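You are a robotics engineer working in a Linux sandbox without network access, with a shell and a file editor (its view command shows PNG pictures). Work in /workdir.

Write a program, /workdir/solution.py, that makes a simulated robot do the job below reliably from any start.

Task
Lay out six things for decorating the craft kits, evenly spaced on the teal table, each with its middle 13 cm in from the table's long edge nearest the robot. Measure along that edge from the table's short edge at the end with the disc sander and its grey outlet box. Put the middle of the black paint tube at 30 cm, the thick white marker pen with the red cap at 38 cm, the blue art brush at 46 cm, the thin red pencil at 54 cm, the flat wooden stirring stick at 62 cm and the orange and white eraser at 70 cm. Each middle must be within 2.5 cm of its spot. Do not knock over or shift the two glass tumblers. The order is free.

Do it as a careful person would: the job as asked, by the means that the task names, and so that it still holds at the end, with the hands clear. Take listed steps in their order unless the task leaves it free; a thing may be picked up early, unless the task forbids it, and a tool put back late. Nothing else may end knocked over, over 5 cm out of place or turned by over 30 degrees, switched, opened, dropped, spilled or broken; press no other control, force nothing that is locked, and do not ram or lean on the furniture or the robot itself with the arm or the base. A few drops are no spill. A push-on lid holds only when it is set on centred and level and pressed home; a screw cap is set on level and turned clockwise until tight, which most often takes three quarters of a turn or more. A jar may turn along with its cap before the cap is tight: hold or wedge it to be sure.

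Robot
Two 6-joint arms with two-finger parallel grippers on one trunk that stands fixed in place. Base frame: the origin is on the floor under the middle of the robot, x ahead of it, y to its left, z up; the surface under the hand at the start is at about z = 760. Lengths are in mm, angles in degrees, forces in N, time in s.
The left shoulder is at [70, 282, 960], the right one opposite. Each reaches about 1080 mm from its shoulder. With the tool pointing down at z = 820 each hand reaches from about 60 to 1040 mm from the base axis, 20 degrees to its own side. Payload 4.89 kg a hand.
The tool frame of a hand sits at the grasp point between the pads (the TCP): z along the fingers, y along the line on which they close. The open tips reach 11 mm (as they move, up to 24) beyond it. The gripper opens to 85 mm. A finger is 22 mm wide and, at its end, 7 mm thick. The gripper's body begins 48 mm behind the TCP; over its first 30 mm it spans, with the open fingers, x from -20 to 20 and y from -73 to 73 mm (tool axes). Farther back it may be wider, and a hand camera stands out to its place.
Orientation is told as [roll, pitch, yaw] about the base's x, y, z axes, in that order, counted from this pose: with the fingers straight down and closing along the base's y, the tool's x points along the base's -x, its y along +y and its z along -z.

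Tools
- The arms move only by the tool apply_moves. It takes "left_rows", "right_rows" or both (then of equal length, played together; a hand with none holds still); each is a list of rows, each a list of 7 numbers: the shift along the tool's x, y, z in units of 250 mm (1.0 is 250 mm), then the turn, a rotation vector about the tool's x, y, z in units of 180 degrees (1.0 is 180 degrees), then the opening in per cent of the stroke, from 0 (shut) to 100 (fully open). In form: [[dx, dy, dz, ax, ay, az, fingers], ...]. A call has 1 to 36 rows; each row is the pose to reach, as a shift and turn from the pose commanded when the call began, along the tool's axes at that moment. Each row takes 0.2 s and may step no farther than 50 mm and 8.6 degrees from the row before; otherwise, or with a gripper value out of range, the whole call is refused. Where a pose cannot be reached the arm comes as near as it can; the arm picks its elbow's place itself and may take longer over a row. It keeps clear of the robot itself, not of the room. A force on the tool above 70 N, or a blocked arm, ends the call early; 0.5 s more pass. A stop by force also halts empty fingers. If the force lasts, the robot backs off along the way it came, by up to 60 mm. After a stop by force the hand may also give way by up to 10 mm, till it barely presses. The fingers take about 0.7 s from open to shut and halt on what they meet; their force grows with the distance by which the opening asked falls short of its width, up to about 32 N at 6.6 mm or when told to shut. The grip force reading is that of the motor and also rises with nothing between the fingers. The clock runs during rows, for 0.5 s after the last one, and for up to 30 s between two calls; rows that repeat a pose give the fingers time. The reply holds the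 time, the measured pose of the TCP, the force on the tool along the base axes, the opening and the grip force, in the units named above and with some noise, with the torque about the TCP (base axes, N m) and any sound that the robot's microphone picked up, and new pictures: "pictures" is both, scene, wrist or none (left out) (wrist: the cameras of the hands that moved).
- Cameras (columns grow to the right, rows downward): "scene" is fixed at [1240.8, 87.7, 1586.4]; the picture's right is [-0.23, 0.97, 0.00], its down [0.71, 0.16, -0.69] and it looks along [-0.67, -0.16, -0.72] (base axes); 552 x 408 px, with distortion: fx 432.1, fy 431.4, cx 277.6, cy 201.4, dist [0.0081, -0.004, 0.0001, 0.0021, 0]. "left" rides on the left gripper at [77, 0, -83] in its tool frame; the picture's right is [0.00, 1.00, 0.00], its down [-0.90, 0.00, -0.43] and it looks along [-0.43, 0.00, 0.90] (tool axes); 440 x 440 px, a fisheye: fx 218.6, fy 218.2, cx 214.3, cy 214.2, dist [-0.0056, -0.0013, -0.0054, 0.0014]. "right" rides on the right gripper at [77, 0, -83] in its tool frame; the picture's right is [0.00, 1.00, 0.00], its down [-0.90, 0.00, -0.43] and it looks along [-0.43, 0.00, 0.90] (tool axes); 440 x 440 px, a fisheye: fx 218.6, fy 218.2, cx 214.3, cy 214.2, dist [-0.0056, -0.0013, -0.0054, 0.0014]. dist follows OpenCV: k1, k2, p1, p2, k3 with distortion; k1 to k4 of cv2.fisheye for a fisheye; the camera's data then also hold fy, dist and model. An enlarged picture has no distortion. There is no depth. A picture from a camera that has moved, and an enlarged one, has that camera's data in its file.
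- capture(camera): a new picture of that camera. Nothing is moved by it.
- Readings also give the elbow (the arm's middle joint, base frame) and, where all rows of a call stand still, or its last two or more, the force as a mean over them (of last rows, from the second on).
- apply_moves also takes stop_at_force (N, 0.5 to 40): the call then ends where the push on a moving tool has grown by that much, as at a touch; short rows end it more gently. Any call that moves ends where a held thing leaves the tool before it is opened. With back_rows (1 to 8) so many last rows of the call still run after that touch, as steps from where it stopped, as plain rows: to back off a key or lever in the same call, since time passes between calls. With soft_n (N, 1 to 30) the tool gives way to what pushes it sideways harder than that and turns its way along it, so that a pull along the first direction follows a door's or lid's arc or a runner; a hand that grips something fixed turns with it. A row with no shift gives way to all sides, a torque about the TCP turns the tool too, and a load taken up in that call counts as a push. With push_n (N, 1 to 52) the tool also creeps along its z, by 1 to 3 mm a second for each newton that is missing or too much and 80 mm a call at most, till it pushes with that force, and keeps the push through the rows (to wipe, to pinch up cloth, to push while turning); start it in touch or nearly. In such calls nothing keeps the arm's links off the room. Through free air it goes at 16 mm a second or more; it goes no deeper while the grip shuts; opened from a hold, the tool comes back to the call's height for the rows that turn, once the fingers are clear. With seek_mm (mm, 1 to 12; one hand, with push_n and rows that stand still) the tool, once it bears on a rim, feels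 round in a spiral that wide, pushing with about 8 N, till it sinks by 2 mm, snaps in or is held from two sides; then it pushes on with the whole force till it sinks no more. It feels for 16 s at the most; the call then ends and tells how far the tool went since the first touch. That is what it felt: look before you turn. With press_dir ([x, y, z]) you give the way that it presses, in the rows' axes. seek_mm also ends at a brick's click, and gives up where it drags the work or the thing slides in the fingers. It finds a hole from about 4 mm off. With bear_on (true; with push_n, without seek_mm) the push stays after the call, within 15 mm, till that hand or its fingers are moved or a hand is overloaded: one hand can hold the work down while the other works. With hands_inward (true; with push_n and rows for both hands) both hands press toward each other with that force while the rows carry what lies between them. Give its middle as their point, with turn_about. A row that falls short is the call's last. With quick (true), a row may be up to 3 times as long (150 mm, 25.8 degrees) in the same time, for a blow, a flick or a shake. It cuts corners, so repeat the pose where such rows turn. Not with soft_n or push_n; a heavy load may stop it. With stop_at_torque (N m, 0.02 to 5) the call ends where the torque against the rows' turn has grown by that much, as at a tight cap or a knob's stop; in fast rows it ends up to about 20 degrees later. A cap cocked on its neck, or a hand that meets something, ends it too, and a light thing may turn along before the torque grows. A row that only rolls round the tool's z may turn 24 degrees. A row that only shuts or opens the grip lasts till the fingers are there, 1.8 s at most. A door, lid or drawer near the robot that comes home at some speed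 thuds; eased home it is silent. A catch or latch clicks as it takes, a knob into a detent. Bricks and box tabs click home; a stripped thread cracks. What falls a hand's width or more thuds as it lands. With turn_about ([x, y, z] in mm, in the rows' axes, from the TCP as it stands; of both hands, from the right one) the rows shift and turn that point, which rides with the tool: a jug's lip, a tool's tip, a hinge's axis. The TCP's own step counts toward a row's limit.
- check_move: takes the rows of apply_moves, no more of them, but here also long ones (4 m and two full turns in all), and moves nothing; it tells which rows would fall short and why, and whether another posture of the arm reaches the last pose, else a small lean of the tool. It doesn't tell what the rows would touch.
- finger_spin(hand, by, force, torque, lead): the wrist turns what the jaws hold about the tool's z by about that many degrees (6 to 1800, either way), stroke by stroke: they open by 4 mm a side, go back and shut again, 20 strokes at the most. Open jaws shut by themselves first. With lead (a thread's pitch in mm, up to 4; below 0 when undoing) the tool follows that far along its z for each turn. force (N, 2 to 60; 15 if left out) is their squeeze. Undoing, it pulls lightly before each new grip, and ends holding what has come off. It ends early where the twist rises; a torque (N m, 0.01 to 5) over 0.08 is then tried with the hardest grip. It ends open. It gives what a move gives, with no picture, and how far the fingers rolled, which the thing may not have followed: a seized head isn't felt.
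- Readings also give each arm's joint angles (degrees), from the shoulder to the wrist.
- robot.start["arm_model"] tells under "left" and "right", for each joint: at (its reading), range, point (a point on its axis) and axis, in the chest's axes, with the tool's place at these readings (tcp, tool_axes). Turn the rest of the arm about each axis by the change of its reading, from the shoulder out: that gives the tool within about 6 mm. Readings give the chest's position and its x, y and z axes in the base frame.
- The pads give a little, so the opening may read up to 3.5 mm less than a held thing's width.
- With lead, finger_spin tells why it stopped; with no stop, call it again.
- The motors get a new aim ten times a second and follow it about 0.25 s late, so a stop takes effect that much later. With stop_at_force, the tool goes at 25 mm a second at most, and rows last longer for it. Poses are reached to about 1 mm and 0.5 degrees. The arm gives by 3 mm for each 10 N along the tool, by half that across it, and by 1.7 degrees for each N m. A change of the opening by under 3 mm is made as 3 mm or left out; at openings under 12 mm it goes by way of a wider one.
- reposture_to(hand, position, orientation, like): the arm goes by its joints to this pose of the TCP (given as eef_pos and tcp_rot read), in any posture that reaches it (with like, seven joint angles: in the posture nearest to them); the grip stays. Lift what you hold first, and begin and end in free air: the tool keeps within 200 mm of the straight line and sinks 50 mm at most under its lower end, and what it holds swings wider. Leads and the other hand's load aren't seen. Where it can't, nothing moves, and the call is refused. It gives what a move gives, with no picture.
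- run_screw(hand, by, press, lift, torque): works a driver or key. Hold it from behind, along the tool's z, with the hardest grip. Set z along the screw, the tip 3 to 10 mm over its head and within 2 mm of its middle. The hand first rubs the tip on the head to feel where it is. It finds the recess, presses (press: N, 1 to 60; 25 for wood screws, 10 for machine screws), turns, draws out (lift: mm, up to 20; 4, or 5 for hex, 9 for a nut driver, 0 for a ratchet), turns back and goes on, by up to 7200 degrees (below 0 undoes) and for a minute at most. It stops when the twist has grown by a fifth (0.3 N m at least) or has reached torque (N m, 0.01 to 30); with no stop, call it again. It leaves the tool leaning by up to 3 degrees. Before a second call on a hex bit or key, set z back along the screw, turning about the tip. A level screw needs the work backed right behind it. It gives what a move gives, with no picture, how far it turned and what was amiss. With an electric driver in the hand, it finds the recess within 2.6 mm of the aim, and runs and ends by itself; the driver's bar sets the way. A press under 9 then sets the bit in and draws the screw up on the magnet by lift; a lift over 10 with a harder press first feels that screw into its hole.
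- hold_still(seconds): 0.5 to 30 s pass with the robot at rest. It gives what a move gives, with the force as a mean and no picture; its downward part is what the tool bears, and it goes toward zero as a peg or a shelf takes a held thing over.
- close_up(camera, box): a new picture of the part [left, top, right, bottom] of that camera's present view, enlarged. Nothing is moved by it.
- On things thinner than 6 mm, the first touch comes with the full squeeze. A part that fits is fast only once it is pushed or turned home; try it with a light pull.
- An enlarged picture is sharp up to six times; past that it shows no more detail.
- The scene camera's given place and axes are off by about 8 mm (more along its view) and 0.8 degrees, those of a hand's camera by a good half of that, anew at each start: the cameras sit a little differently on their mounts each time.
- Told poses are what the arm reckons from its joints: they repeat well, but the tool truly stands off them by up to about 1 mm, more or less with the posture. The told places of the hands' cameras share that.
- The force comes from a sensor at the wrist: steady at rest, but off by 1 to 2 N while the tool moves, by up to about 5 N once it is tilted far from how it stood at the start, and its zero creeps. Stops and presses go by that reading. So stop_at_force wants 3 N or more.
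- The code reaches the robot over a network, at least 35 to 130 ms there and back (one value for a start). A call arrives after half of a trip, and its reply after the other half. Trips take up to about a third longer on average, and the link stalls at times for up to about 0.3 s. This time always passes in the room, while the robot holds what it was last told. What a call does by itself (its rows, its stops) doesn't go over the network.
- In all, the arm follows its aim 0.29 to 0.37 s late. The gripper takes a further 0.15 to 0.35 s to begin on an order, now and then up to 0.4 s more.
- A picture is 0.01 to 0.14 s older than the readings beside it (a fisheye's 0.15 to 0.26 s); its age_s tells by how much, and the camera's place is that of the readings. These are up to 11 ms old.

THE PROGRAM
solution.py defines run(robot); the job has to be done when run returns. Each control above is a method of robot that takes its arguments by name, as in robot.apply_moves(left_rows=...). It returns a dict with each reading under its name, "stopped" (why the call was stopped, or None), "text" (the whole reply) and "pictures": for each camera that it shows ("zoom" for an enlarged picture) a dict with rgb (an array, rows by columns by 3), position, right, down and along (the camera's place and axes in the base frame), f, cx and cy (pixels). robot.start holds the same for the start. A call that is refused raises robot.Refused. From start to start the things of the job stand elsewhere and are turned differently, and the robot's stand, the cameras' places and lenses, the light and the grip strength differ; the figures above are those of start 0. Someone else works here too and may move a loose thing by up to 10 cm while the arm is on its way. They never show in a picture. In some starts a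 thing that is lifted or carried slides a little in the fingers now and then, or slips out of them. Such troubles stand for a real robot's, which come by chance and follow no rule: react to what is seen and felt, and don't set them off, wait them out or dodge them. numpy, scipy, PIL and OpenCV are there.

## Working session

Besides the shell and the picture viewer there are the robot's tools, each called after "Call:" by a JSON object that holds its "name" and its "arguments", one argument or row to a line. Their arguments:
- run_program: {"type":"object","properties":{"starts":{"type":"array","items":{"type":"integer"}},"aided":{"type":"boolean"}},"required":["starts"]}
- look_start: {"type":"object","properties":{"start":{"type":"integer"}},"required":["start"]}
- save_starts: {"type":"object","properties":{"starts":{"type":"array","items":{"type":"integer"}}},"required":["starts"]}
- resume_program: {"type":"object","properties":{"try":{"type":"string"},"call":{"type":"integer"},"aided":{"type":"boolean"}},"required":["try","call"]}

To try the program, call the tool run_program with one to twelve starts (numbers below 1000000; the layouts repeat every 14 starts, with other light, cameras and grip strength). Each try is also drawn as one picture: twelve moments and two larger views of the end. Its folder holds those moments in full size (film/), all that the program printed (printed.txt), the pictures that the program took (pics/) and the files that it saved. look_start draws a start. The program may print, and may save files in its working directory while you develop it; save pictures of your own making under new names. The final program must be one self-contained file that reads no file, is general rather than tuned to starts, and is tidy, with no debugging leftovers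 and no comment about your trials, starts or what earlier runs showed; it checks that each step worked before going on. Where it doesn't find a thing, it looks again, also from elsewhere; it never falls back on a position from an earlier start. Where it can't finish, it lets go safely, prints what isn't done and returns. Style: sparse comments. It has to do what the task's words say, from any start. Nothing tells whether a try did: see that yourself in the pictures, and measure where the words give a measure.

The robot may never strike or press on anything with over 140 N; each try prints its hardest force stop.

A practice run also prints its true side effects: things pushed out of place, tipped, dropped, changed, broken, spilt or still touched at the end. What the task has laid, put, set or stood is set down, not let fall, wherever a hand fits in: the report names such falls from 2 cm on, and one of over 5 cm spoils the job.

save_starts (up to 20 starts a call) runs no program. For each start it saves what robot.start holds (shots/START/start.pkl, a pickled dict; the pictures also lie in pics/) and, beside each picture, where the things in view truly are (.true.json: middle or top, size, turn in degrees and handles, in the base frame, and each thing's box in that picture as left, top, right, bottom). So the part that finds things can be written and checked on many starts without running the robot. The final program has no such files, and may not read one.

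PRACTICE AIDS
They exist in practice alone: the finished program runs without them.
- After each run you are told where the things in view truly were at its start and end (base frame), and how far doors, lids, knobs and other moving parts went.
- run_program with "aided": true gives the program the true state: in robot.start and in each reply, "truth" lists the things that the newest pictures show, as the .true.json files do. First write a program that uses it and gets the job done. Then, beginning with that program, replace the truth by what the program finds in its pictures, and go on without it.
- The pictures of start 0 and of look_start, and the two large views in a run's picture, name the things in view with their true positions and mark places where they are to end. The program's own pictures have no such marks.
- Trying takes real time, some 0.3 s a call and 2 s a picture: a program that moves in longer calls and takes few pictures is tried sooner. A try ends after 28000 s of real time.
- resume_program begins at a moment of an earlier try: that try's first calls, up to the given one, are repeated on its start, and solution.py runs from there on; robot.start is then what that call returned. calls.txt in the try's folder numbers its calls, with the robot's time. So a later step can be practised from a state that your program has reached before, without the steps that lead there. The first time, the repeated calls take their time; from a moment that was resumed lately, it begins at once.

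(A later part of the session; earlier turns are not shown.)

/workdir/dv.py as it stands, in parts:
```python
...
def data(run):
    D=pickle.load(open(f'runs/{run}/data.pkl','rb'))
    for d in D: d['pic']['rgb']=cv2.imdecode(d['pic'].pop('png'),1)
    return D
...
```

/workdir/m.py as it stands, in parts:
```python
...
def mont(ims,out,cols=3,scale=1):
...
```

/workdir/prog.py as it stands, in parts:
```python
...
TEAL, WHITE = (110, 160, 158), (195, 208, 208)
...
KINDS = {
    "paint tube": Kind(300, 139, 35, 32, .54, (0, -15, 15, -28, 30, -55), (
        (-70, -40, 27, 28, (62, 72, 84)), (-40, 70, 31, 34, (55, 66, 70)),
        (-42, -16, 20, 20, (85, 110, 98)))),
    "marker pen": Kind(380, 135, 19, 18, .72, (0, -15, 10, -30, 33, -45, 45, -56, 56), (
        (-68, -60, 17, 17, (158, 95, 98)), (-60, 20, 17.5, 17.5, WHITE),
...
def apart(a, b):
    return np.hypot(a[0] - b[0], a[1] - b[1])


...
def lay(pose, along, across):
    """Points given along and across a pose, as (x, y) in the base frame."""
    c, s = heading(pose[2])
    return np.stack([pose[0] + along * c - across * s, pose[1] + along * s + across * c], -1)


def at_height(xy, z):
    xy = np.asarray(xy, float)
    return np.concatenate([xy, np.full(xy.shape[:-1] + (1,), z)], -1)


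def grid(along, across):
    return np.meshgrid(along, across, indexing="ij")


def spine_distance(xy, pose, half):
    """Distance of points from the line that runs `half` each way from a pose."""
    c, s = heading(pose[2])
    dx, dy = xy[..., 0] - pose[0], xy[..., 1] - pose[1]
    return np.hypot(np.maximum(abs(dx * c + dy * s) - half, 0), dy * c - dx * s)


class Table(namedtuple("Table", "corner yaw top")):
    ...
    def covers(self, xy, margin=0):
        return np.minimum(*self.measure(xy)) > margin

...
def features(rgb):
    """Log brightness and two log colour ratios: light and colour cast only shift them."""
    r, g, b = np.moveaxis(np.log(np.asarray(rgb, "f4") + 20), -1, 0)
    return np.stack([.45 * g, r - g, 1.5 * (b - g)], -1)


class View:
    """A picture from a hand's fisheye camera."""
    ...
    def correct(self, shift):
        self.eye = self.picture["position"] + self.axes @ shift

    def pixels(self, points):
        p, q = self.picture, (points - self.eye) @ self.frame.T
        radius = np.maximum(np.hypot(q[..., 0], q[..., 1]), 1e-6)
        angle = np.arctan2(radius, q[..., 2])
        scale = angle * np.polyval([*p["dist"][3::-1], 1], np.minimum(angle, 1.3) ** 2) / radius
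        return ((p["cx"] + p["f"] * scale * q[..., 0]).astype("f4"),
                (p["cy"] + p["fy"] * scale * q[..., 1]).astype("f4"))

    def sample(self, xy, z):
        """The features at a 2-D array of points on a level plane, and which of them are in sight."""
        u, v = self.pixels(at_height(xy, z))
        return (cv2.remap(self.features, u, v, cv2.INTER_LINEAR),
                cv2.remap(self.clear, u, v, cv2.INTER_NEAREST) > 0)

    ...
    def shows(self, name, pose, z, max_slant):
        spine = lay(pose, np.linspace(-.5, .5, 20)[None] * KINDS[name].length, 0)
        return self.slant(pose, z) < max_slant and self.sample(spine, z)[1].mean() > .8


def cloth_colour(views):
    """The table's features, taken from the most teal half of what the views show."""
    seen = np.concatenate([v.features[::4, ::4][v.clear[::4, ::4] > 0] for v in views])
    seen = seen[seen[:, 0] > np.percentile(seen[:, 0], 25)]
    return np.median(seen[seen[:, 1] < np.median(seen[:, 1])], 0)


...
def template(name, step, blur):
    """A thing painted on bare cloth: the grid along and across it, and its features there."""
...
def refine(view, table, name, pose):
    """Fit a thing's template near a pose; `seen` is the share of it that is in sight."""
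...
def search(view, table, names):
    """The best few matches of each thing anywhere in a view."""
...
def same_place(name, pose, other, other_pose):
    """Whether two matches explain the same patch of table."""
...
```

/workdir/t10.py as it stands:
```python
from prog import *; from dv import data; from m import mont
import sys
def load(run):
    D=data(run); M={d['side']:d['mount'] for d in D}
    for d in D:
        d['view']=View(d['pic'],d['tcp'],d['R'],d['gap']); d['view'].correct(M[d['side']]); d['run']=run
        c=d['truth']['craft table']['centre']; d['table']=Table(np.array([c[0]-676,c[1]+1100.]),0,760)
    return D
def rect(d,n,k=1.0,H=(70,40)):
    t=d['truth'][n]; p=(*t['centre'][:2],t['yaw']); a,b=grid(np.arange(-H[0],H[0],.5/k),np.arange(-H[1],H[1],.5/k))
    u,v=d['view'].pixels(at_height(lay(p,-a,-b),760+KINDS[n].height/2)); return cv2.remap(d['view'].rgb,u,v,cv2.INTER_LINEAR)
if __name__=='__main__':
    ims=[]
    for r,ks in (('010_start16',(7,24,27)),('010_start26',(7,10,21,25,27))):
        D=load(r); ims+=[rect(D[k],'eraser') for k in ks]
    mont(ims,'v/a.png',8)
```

View /workdir/v/a.png

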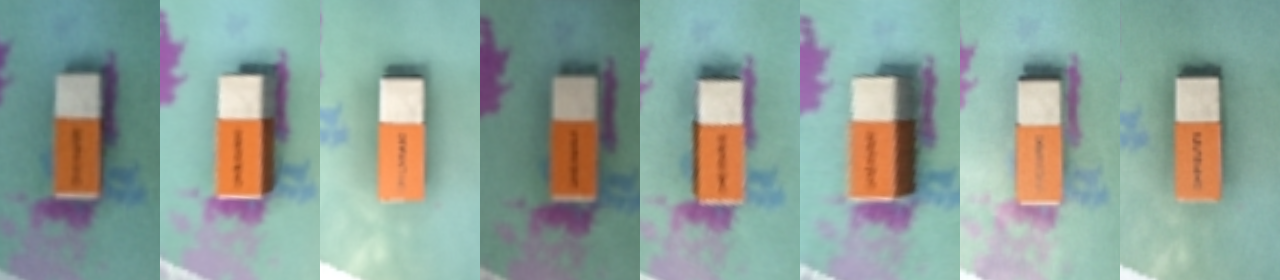

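```bash
cd /workdir && cat > t11.py <<'E'
from t10 import *; import glob,pickle,time
def job(run):
    out=[]
    for i,d in enumerate(load(run)):
        if d['gap']<84: continue
        v,tb,T=d['view'],d['table'],d['truth']; P={n:np.array([*T[n]['centre'][:2],T[n]['yaw']]) for n in KINDS if n in T}
        M=search(v,tb,list(KINDS))+[refine(v,tb,n,P[n]) for n in P if v.shows(n,P[n],760,1.1)]
        cl=cloth_colour([v])
        for m in M:
            if m.seen<.7 or m.score<.3: continue
            e=apart(m.pose,P[m.name]); on=[n for n in P if same_place(m.name,m.pose,n,P[n]) or spine_distance(m.pose,P[n],KINDS[n].length/2)<8]
            kind='true' if e<6+8*m.slant else 'flip' if m.name in on else 'other' if on else 'bg'
            along,across,model=template(m.name,1.5,1.3); xy=lay(m.pose,along,across); f,used=v.sample(xy,760+KINDS[m.name].height/2)
            used&=tb.covers(xy,6)|(abs(along)<KINDS[m.name].length/2-8)&tb.covers(xy,-15)
            out.append((run,i,m,kind,(f-cl).astype('f2'),used))
    return out
if __name__=='__main__':
    from multiprocessing import Pool
    cv2.setNumThreads(1); t=time.time()
    O=sum(Pool(2).map(job,[r[5:] for r in glob.glob('runs/009*')+glob.glob('runs/010*')],1),[]); print(time.time()-t,len(O)); pickle.dump(O,open('v/O2.pkl','wb'))
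E
OMP_NUM_THREADS=1 OPENBLAS_NUM_THREADS=1 python3 t11.py
cat > t12.py <<'E'
from prog import *; import pickle
from collections import defaultdict
O=pickle.load(open('v/O2.pkl','rb')); C=features(np.array(TEAL))
def sq(f,cap): return f if not cap else cap*np.tanh(f/cap)
for n in KINDS:
    S=[o for o in O if o[2].name==n and (o[3]!='true' or o[2].slant<1.1 and o[2].seen>.8)]; model=template(n,1.5,1.3)[2]-C
    K=np.array([o[3] for o in S]); G=defaultdict(list)
    for k,o in enumerate(S): G[o[:2]].append(k)
    G=[(([k for k in g if K[k]=='true']),[k for k in g if K[k]=='flip']) for g in G.values()]; G=[g for g in G if g[0] and g[1]]
    res=[]
    for cap in (0,.8,.5,.35):
        st=[]
        for o in S:
            a=sq(o[4][o[5]].astype('f4'),cap); b=sq(model[o[5]],cap); a-=a.mean(0); b=b-b.mean(0); st.append([(a*b).sum(0),(a*a+b*b).sum(0)])
        st=np.array(st)
        for w in itertools.product((.3,.6,1,1.6,2.5),(1,),(.3,.6,1,1.6)):
            w2=np.square(w); sc=2*st[:,0]@w2/(st[:,1]@w2)
            t=np.percentile(sc[K=='true'],[0,3,50]); bg=np.sort(sc[K=='bg'])[-1] if (K=='bg').any() else 0; ot=sc[K=='other'].max() if (K=='other').any() else 0
            mg=np.array([sc[a].max()-sc[b].max() for a,b in G] or [1]); mg=np.percentile(mg,[0,5,50])
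            res.append((t[1]*.6+t[0]*.4-max(bg,ot-.1)+min(mg[0],.05)+min(mg[1],.1),cap,w,t.round(2),round(bg,2),round(ot,2),mg.round(2)))
    print(n,Counter(K.tolist()))
    f=lambda r:print('   %.2f cap %s w %s true %s bg %.2f other %.2f flipmargin %s'%r)
    f([r for r in res if r[1]==0 and r[2]==(1,1,1)][0])
    for cap in (0,.8,.5,.35): f(max([r for r in res if r[1]==cap],key=lambda r:r[0]))
E
python3 t12.py
```

```text
104.20575904846191 6650
paint tube Counter({'true': 360, 'bg': 325, 'flip': 159, 'other': 85})
   -0.07 cap 0 w (1, 1, 1) true [0.43 0.5  0.69] bg 0.62 other 0.49 flipmargin [-0.01  0.09  0.19]
   -0.02 cap 0 w (0.6, 1, 1) true [0.39 0.48 0.66] bg 0.54 other 0.48 flipmargin [-0.02  0.11  0.21]
   -0.01 cap 0.8 w (0.6, 1, 1) true [0.38 0.48 0.66] bg 0.54 other 0.50 flipmargin [-0.01  0.12  0.21]
   -0.00 cap 0.5 w (0.6, 1, 1) true [0.37 0.48 0.66] bg 0.53 other 0.52 flipmargin [-0.01  0.13  0.21]
   -0.02 cap 0.35 w (0.6, 1, 1) true [0.36 0.48 0.65] bg 0.55 other 0.53 flipmargin [-0.    0.13  0.22]
marker pen Counter({'bg': 652, 'true': 451, 'other': 162, 'flip': 1})
   -0.01 cap 0 w (1, 1, 1) true [0.59 0.77 0.89] bg 0.86 other 0.72 flipmargin [0.21 0.21 0.21]
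   -0.00 cap 0 w (1, 1, 1.6) true [0.57 0.77 0.88] bg 0.84 other 0.68 flipmargin [0.2 0.2 0.2]
   0.03 cap 0.8 w (1, 1, 1) true [0.54 0.77 0.88] bg 0.80 other 0.71 flipmargin [0.27 0.27 0.27]
   0.05 cap 0.5 w (1, 1, 0.6) true [0.49 0.75 0.87] bg 0.74 other 0.71 flipmargin [0.32 0.32 0.32]
   0.08 cap 0.35 w (1, 1, 0.6) true [0.44 0.71 0.84] bg 0.68 other 0.69 flipmargin [0.37 0.37 0.37]
art brush Counter({'true': 303, 'flip': 158, 'bg': 13})
   0.20 cap 0 w (1, 1, 1) true [0.49 0.71 0.84] bg 0.56 other 0.00 flipmargin [0.06 0.08 0.18]
   0.30 cap 0 w (0.3, 1, 0.6) true [0.41 0.72 0.85] bg 0.45 other 0.00 flipmargin [0.08 0.1  0.26]
   0.31 cap 0.8 w (0.3, 1, 0.6) true [0.42 0.71 0.85] bg 0.44 other 0.00 flipmargin [0.09 0.1  0.26]
   0.32 cap 0.5 w (0.6, 1, 0.6) true [0.41 0.66 0.82] bg 0.40 other 0.00 flipmargin [0.1  0.11 0.25]
   0.32 cap 0.35 w (0.6, 1, 0.6) true [0.41 0.64 0.8 ] bg 0.38 other 0.00 flipmargin [0.1  0.11 0.25]
pencil Counter({'true': 509, 'flip': 374, 'other': 102, 'bg': 88})
   -0.10 cap 0 w (1, 1, 1) true [0.44 0.57 0.93] bg 0.54 other 0.44 flipmargin [-0.07 -0.    0.04]
   0.01 cap 0 w (0.3, 1, 0.3) true [0.46 0.63 0.96] bg 0.51 other 0.57 flipmargin [-0.05  0.01  0.04]
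   0.05 cap 0.8 w (0.3, 1, 0.3) true [0.53 0.68 0.94] bg 0.57 other 0.61 flipmargin [-0.02  0.01  0.05]
   0.06 cap 0.5 w (0.3, 1, 0.3) true [0.58 0.7  0.93] bg 0.62 other 0.62 flipmargin [0.   0.02 0.06]
   0.04 cap 0.35 w (0.3, 1, 0.3) true [0.58 0.7  0.91] bg 0.65 other 0.63 flipmargin [0.01 0.03 0.08]
stirring stick Counter({'true': 382, 'flip': 248, 'other': 242, 'bg': 108})
   0.21 cap 0 w (1, 1, 1) true [0.77 0.88 0.94] bg 0.70 other 0.64 flipmargin [0.03 0.04 0.08]
   0.37 cap 0 w (1.6, 1, 0.6) true [0.77 0.86 0.93] bg 0.54 other 0.60 flipmargin [0.02 0.05 0.1 ]
   0.36 cap 0.8 w (1.6, 1, 0.6) true [0.75 0.86 0.92] bg 0.53 other 0.60 flipmargin [0.02 0.06 0.11]
   0.34 cap 0.5 w (1.6, 1, 0.3) true [0.73 0.83 0.91] bg 0.54 other 0.61 flipmargin [0.02 0.07 0.13]
   0.30 cap 0.35 w (1, 1, 1) true [0.71 0.83 0.92] bg 0.56 other 0.62 flipmargin [0.03 0.06 0.09]
eraser Counter({'other': 789, 'true': 307, 'flip': 247, 'bg': 172})
   nan cap 0 w (1, 1, 1) true [0.48 0.53 0.85] bg nan other 0.71 flipmargin [-0.35 -0.    0.04]
   nan cap 0 w (0.3, 1, 0.3) true [0.47 0.51 0.87] bg nan other 0.89 flipmargin [-0.39 -0.03  0.06]
   nan cap 0.8 w (0.3, 1, 0.3) true [0.45 0.48 0.84] bg nan other 0.91 flipmargin [-0.37 -0.03  0.09]
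   nan cap 0.5 w (0.3, 1, 0.3) true [0.4  0.44 0.8 ] bg nan other 0.90 flipmargin [-0.35 -0.01  0.13]
   nan cap 0.35 w (0.3, 1, 0.3) true [0.35 0.4  0.77] bg nan other 0.89 flipmargin [-0.34  0.01  0.17]/workdir/t12.py:14: RuntimeWarning: Mean of empty slice.
  a=sq(o[4][o[5]].astype('f4'),cap); b=sq(model[o[5]],cap); a-=a.mean(0); b=b-b.mean(0); st.append([(a*b).sum(0),(a*a+b*b).sum(0)])
numpy/_core/_methods.py:136: RuntimeWarning: invalid value encountered in divide
  ret = um.true_divide(
/workdir/t12.py:17: RuntimeWarning: invalid value encountered in divide
  w2=np.square(w); sc=2*st[:,0]@w2/(st[:,1]@w2)
```

```bash
cd /workdir && cat > t13.py <<'E'
from t10 import *; import pickle
O=pickle.load(open('v/O2.pkl','rb')); cacheD={}
def get(r,i):
    if r not in cacheD:
        D=data(r); cacheD[r]=D
    D=cacheD[r]; M={d['side']:d['mount'] for d in D}; d=D[i]; v=View(d['pic'],d['tcp'],d['R'],d['gap']); v.correct(M[d['side']]); return v
def tile(o):
    v=get(*o[:2]); m=o[2]; a,b=grid(np.arange(-100,100,1.),np.arange(-50,50,1.))
    u,w=v.pixels(at_height(lay(m.pose,-a,-b),760+KINDS[m.name].height/2)); im=cv2.remap(v.rgb,u,w,cv2.INTER_LINEAR)
    cv2.putText(im,'%.2f s%.1f'%(m.score,m.slant),(2,12),0,.42,(255,255,0),1); cv2.putText(im,f'{o[0][9:]}:{o[1]} {o[3]}',(2,195),0,.4,(255,255,0),1); return im
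ims=[]
def uniq(S,k):
    out=[];seen=Counter()
    for o in S:
        if o[:2] in seen or seen[o[0]]>=2: continue
        seen[o[:2]]+=1; seen[o[0]]+=1; out.append(o)
    return (out+[out[-1]]*k)[:k]
for n in ('paint tube','marker pen','art brush','eraser'):
    best={}
    for o in O:
        if o[2].name==n and o[3]=='true' and o[2].slant<1.1 and o[2].seen>.8 and (o[:2] not in best or o[2].score>best[o[:2]][2].score): best[o[:2]]=o
    ims+=[tile(o) for o in uniq(sorted(best.values(),key=lambda o:o[2].score),8)]
    ims+=[tile(o) for o in uniq(sorted([o for o in O if o[2].name==n and o[3] in('bg',) and o[5].mean()>.2],key=lambda o:-o[2].score),8)]
mont(ims,'v/a.png',16)
E
python3 t13.py
```

```text
(no output)
```

View /workdir/v/a.png

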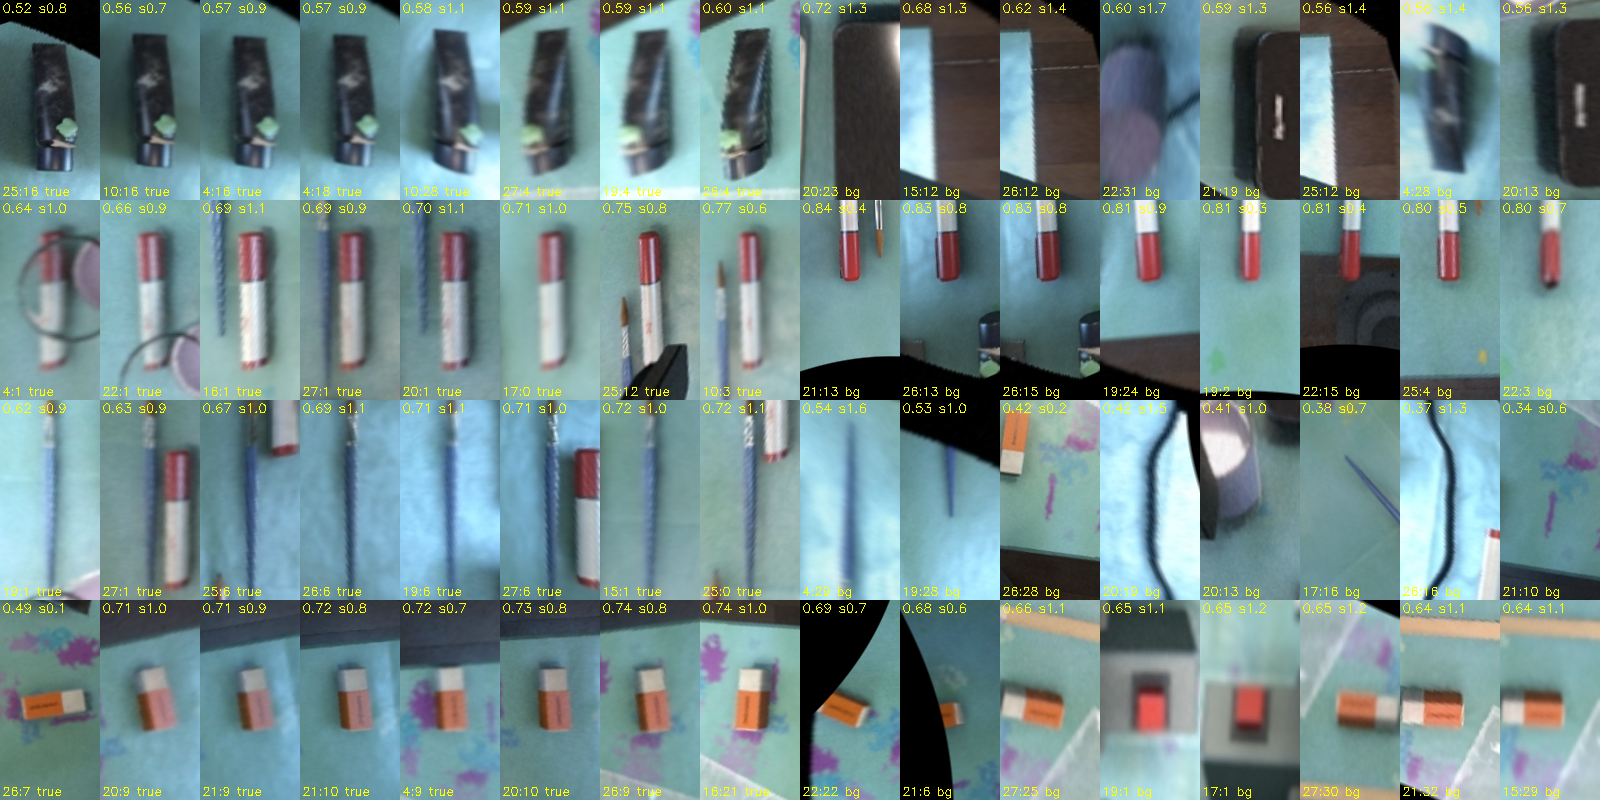

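```bash
cd /workdir && cat > t14.py <<'E'
from prog import *; import pickle
from collections import defaultdict
O=pickle.load(open('v/O2.pkl','rb')); C=features(np.array(TEAL))
def sq(f,cap): return f if not cap else cap*np.tanh(f/cap)
for n in KINDS:
    S=[o for o in O if o[2].name==n and o[5].mean()>.3 and o[2].slant<1.15 and (o[3]!='true' or o[2].seen>.8)]; al,ac,model=template(n,1.5,1.3); model=model-C; L=KINDS[n].length
    K=np.array([o[3] for o in S],'U8'); G=defaultdict(list)
    for k,o in enumerate(S): G[o[:2]].append(k)
    G=[(([k for k in g if K[k]=='true']),[k for k in g if K[k]=='flip']) for g in G.values()]; TG=[g[0] for g in G if g[0] and max(S[k][2].score for k in g[0])>.5]; G=[g for g in G if g[0] in TG and g[1]]
    parts=[al>-1e9,al<-L/6,abs(al)<=L/6,al>L/6,ac<=0,ac>=0]
    res=[]
    for cap in (0,.6):
        st=np.zeros((len(S),6,2,3)); ok=np.ones((len(S),6),bool)
        for k,o in enumerate(S):
          for j,p in enumerate(parts):
            u=o[5]&p
            if u.sum()<.3*p.sum(): st[k,j]=st[k,0]; continue
            a=sq(o[4][u].astype('f4'),cap); b=sq(model[u],cap); a-=a.mean(0); b=b-b.mean(0); st[k,j]=[(a*b).sum(0),(a*a+b*b).sum(0)]
        for w in itertools.product((.3,.6,1,1.6,2.5),(1,),(.3,.6,1)):
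          w2=np.square(w); P=2*st[:,:,0]@w2/(st[:,:,1]@w2)
          for mode,sc in (('glob',P[:,0]),('mean3',P[:,1:4].mean(1)),('half',(P[:,0]+P[:,1:].min(1))/2),('q',(3*P[:,0]+P[:,1:].min(1))/4)):
            t=np.percentile([sc[g].max() for g in TG],[0,3,50]); bg=np.sort(sc[K=='bg'])[-1] if (K=='bg').any() else 0; ot=sc[K=='other'].max() if (K=='other').any() else 0
            mg=np.array([sc[a].max()-sc[b].max() for a,b in G] or [1]); mg=np.percentile(mg,[0,5,50])
            res.append((t[1]*.6+t[0]*.4-max(bg,ot-.1)+min(mg[0],.05)+min(mg[1],.1),mode,cap,w,t.round(2),round(bg,2),round(ot,2),mg.round(2)))
    print(n)
    f=lambda r:print('   %.2f %s cap %s w %s true %s bg %.2f other %.2f flipmargin %s'%r)
    for mode in ('glob','mean3','half'):
      for cap in (0,.6): f(max([r for r in res if r[2]==cap and r[1]==mode],key=lambda r:r[0]))
E
python3 t14.py; cat > t15.py <<'E'
from t10 import *; import glob
for r in sorted(glob.glob('runs/009*')+glob.glob('runs/010*') if len(sys.argv)<2 else sum([glob.glob('runs/'+a+'*') for a in sys.argv[1:]],[])):
    D=load(r[5:]); s=r[9:]
    for side in('left','right'):
        E=[]
        for d in D:
            if d['side']==side and d['gap']>84:
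                for n in ('stirring stick','eraser','art brush'):
                    t=d['truth'][n]; p=np.array([*t['centre'][:2],t['yaw']])
                    if d['view'].shows(n,p,760,.6): E.append(refine(d['view'],d['table'],n,p).pose[:2]-p[:2])
        s+=f"  {side} mount {[d['mount'] for d in D if d['side']==side][-1].round(1)} err {np.median(E,0).round(1)} n{len(E)}"
    print(s)
E
python3 t15.py
```

```text
paint tube
   0.11 glob cap 0 w (0.3, 1, 1) true [0.5  0.5  0.65] bg 0.47 other 0.50 flipmargin [-0.02  0.12  0.22]
   0.11 glob cap 0.6 w (0.3, 1, 1) true [0.49 0.5  0.65] bg 0.48 other 0.55 flipmargin [-0.02  0.11  0.22]
   0.07 mean3 cap 0 w (0.3, 1, 1) true [0.51 0.52 0.66] bg 0.50 other 0.48 flipmargin [-0.05  0.13  0.23]
   0.08 mean3 cap 0.6 w (0.3, 1, 1) true [0.51 0.52 0.67] bg 0.50 other 0.52 flipmargin [-0.04  0.12  0.24]
   0.05 half cap 0 w (0.3, 1, 1) true [0.43 0.46 0.6 ] bg 0.45 other 0.45 flipmargin [-0.05  0.2   0.37]
   0.04 half cap 0.6 w (0.3, 1, 1) true [0.43 0.46 0.6 ] bg 0.45 other 0.47 flipmargin [-0.05  0.2   0.37]
marker pen
   -0.02 glob cap 0 w (1.6, 1, 1) true [0.61 0.68 0.86] bg 0.82 other 0.65 flipmargin [0.19 0.19 0.19]
   0.07 glob cap 0.6 w (1, 1, 1) true [0.65 0.7  0.85] bg 0.76 other 0.66 flipmargin [0.3 0.3 0.3]
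   -0.05 mean3 cap 0 w (2.5, 1, 1) true [0.45 0.59 0.77] bg 0.74 other 0.55 flipmargin [0.54 0.54 0.54]
   0.03 mean3 cap 0.6 w (1.6, 1, 1) true [0.5  0.62 0.79] bg 0.69 other 0.55 flipmargin [0.61 0.61 0.61]
   -0.05 half cap 0 w (2.5, 1, 1) true [0.46 0.54 0.78] bg 0.71 other 0.51 flipmargin [0.62 0.62 0.62]
   0.01 half cap 0.6 w (1.6, 1, 1) true [0.5  0.59 0.79] bg 0.69 other 0.50 flipmargin [0.69 0.69 0.69]
art brush
   0.36 glob cap 0 w (0.3, 1, 0.6) true [0.59 0.71 0.85] bg 0.45 other 0.00 flipmargin [0.08 0.1  0.27]
   0.38 glob cap 0.6 w (0.6, 1, 0.6) true [0.57 0.67 0.81] bg 0.40 other 0.00 flipmargin [0.1  0.11 0.26]
   0.40 mean3 cap 0 w (1, 1, 1) true [0.59 0.68 0.86] bg 0.38 other 0.00 flipmargin [0.07 0.09 0.23]
   0.41 mean3 cap 0.6 w (1, 1, 1) true [0.6  0.66 0.86] bg 0.37 other 0.00 flipmargin [0.08 0.09 0.22]
   0.52 half cap 0 w (1, 1, 1) true [0.54 0.66 0.81] bg 0.24 other 0.00 flipmargin [0.09 0.09 0.33]
   0.53 half cap 0.6 w (0.6, 1, 1) true [0.57 0.68 0.83] bg 0.25 other 0.00 flipmargin [0.09 0.09 0.33]
pencil
   0.04 glob cap 0 w (0.3, 1, 0.3) true [0.54 0.63 0.95] bg 0.51 other 0.57 flipmargin [-0.05  0.01  0.04]
   0.13 glob cap 0.6 w (0.3, 1, 0.6) true [0.59 0.69 0.93] bg 0.52 other 0.59 flipmargin [-0.01  0.01  0.06]
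   0.09 mean3 cap 0 w (0.3, 1, 0.6) true [0.55 0.63 0.95] bg 0.49 other 0.57 flipmargin [-0.03  0.01  0.03]
   0.10 mean3 cap 0.6 w (0.3, 1, 0.3) true [0.59 0.71 0.94] bg 0.57 other 0.64 flipmargin [-0.01  0.02  0.05]
   0.05 half cap 0 w (0.3, 1, 1) true [0.48 0.56 0.91] bg 0.40 other 0.47 flipmargin [-0.07 -0.01  0.05]
   0.10 half cap 0.6 w (0.3, 1, 0.6) true [0.51 0.65 0.9 ] bg 0.46 other 0.52 flipmargin [-0.04  0.    0.07]
stirring stick
   0.41 glob cap 0 w (1.6, 1, 0.3) true [0.84 0.86 0.93] bg 0.52 other 0.61 flipmargin [0.02 0.06 0.12]
   0.38 glob cap 0.6 w (1.6, 1, 0.6) true [0.82 0.85 0.92] bg 0.54 other 0.59 flipmargin [0.02 0.06 0.11]
   0.37 mean3 cap 0 w (2.5, 1, 1) true [0.79 0.85 0.91] bg 0.52 other 0.52 flipmargin [0.01 0.05 0.1 ]
   0.34 mean3 cap 0.6 w (2.5, 1, 1) true [0.76 0.84 0.89] bg 0.54 other 0.50 flipmargin [0.02 0.06 0.1 ]
   0.47 half cap 0 w (1.6, 1, 1) true [0.73 0.85 0.91] bg 0.40 other 0.49 flipmargin [0.02 0.06 0.14]
   0.46 half cap 0.6 w (1.6, 1, 1) true [0.71 0.84 0.9 ] bg 0.41 other 0.46 flipmargin [0.03 0.06 0.14]
eraser
   0.01 glob cap 0 w (1, 1, 1) true [0.69 0.72 0.87] bg 0.67 other 0.71 flipmargin [-0.03  0.    0.04]
   -0.00 glob cap 0.6 w (0.3, 1, 1) true [0.71 0.72 0.87] bg 0.70 other 0.73 flipmargin [-0.03  0.    0.07]
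   0.10 mean3 cap 0 w (0.6, 1, 1) true [0.65 0.68 0.85] bg 0.62 other 0.71 flipmargin [-0.02  0.07  0.17]
   0.07 mean3 cap 0.6 w (0.3, 1, 1) true [0.66 0.68 0.84] bg 0.55 other 0.76 flipmargin [-0.01  0.07  0.18]
   0.15 half cap 0 w (1.6, 1, 1) true [0.53 0.6  0.77] bg 0.50 other 0.67 flipmargin [0.05 0.09 0.23]
   0.13 half cap 0.6 w (1, 1, 1) true [0.55 0.6  0.79] bg 0.49 other 0.69 flipmargin [0.04 0.12 0.27]
start10  left mount [ 7.  -5.4 -2.4] err [-1.   0.8] n13  right mount [  8.4  -1.6 -10.8] err [-1.8 -0.5] n11
start4  left mount [ 7.8  3.  -6.2] err [-0.1 -1.1] n20  right mount [0. 0. 0.] err [2.5 4.3] n2
start15  left mount [ 1.8 -1.2 -4. ] err [ 0.1 -1.1] n17  right mount [0. 0. 0.] err [0.2 2.7] n2
start16  left mount [ 2.8  1.  -0. ] err [0.  0.4] n18  right mount [5.2 5.2 9. ] err [ 1.1 -1.3] n7
start17  left mount [ 5.4 -3.   0.8] err [-1.3 -0.8] n13  right mount [0.6 1.2 7. ] err [1.5 0.6] n5
start19  left mount [3.4 1.6 2. ] err [ 1. -1.] n19  right mount [ 2.2 -2.2 -2. ] err [0.4 0.1] n3
start20  left mount [1.2 0.4 5. ] err [ 0.5 -1.9] n21  right mount [ 2.2  1.4 -0.2] err [-1.  -0.2] n1
start21  left mount [1.  0.2 1.2] err [ 1.5 -0.1] n15  right mount [-0.8 -0.4 -0.2] err [-0.7 -0.9] n5
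start22  left mount [ 1.  -1.2  1. ] err [-0.2 -0.3] n13  right mount [-1.   1.4  2.2] err [-1.9 -1.6] n7
start25  left mount [ 0.6 -5.   5.2] err [ 0.7 -0.9] n16  right mount [0. 0. 0.] err [-0.6 -2.3] n1
start26  left mount [ 3.  -2.   0.2] err [ 0.2 -0.8] n25  right mount [0. 0. 0.] err [0.6 6.6] n2
start27  left mount [ 4.  -1.4 -6. ] err [-0.5 -1.2] n16  right mount [ 1.4 -2.2 -0. ] err [0.9 0.1] n4
```

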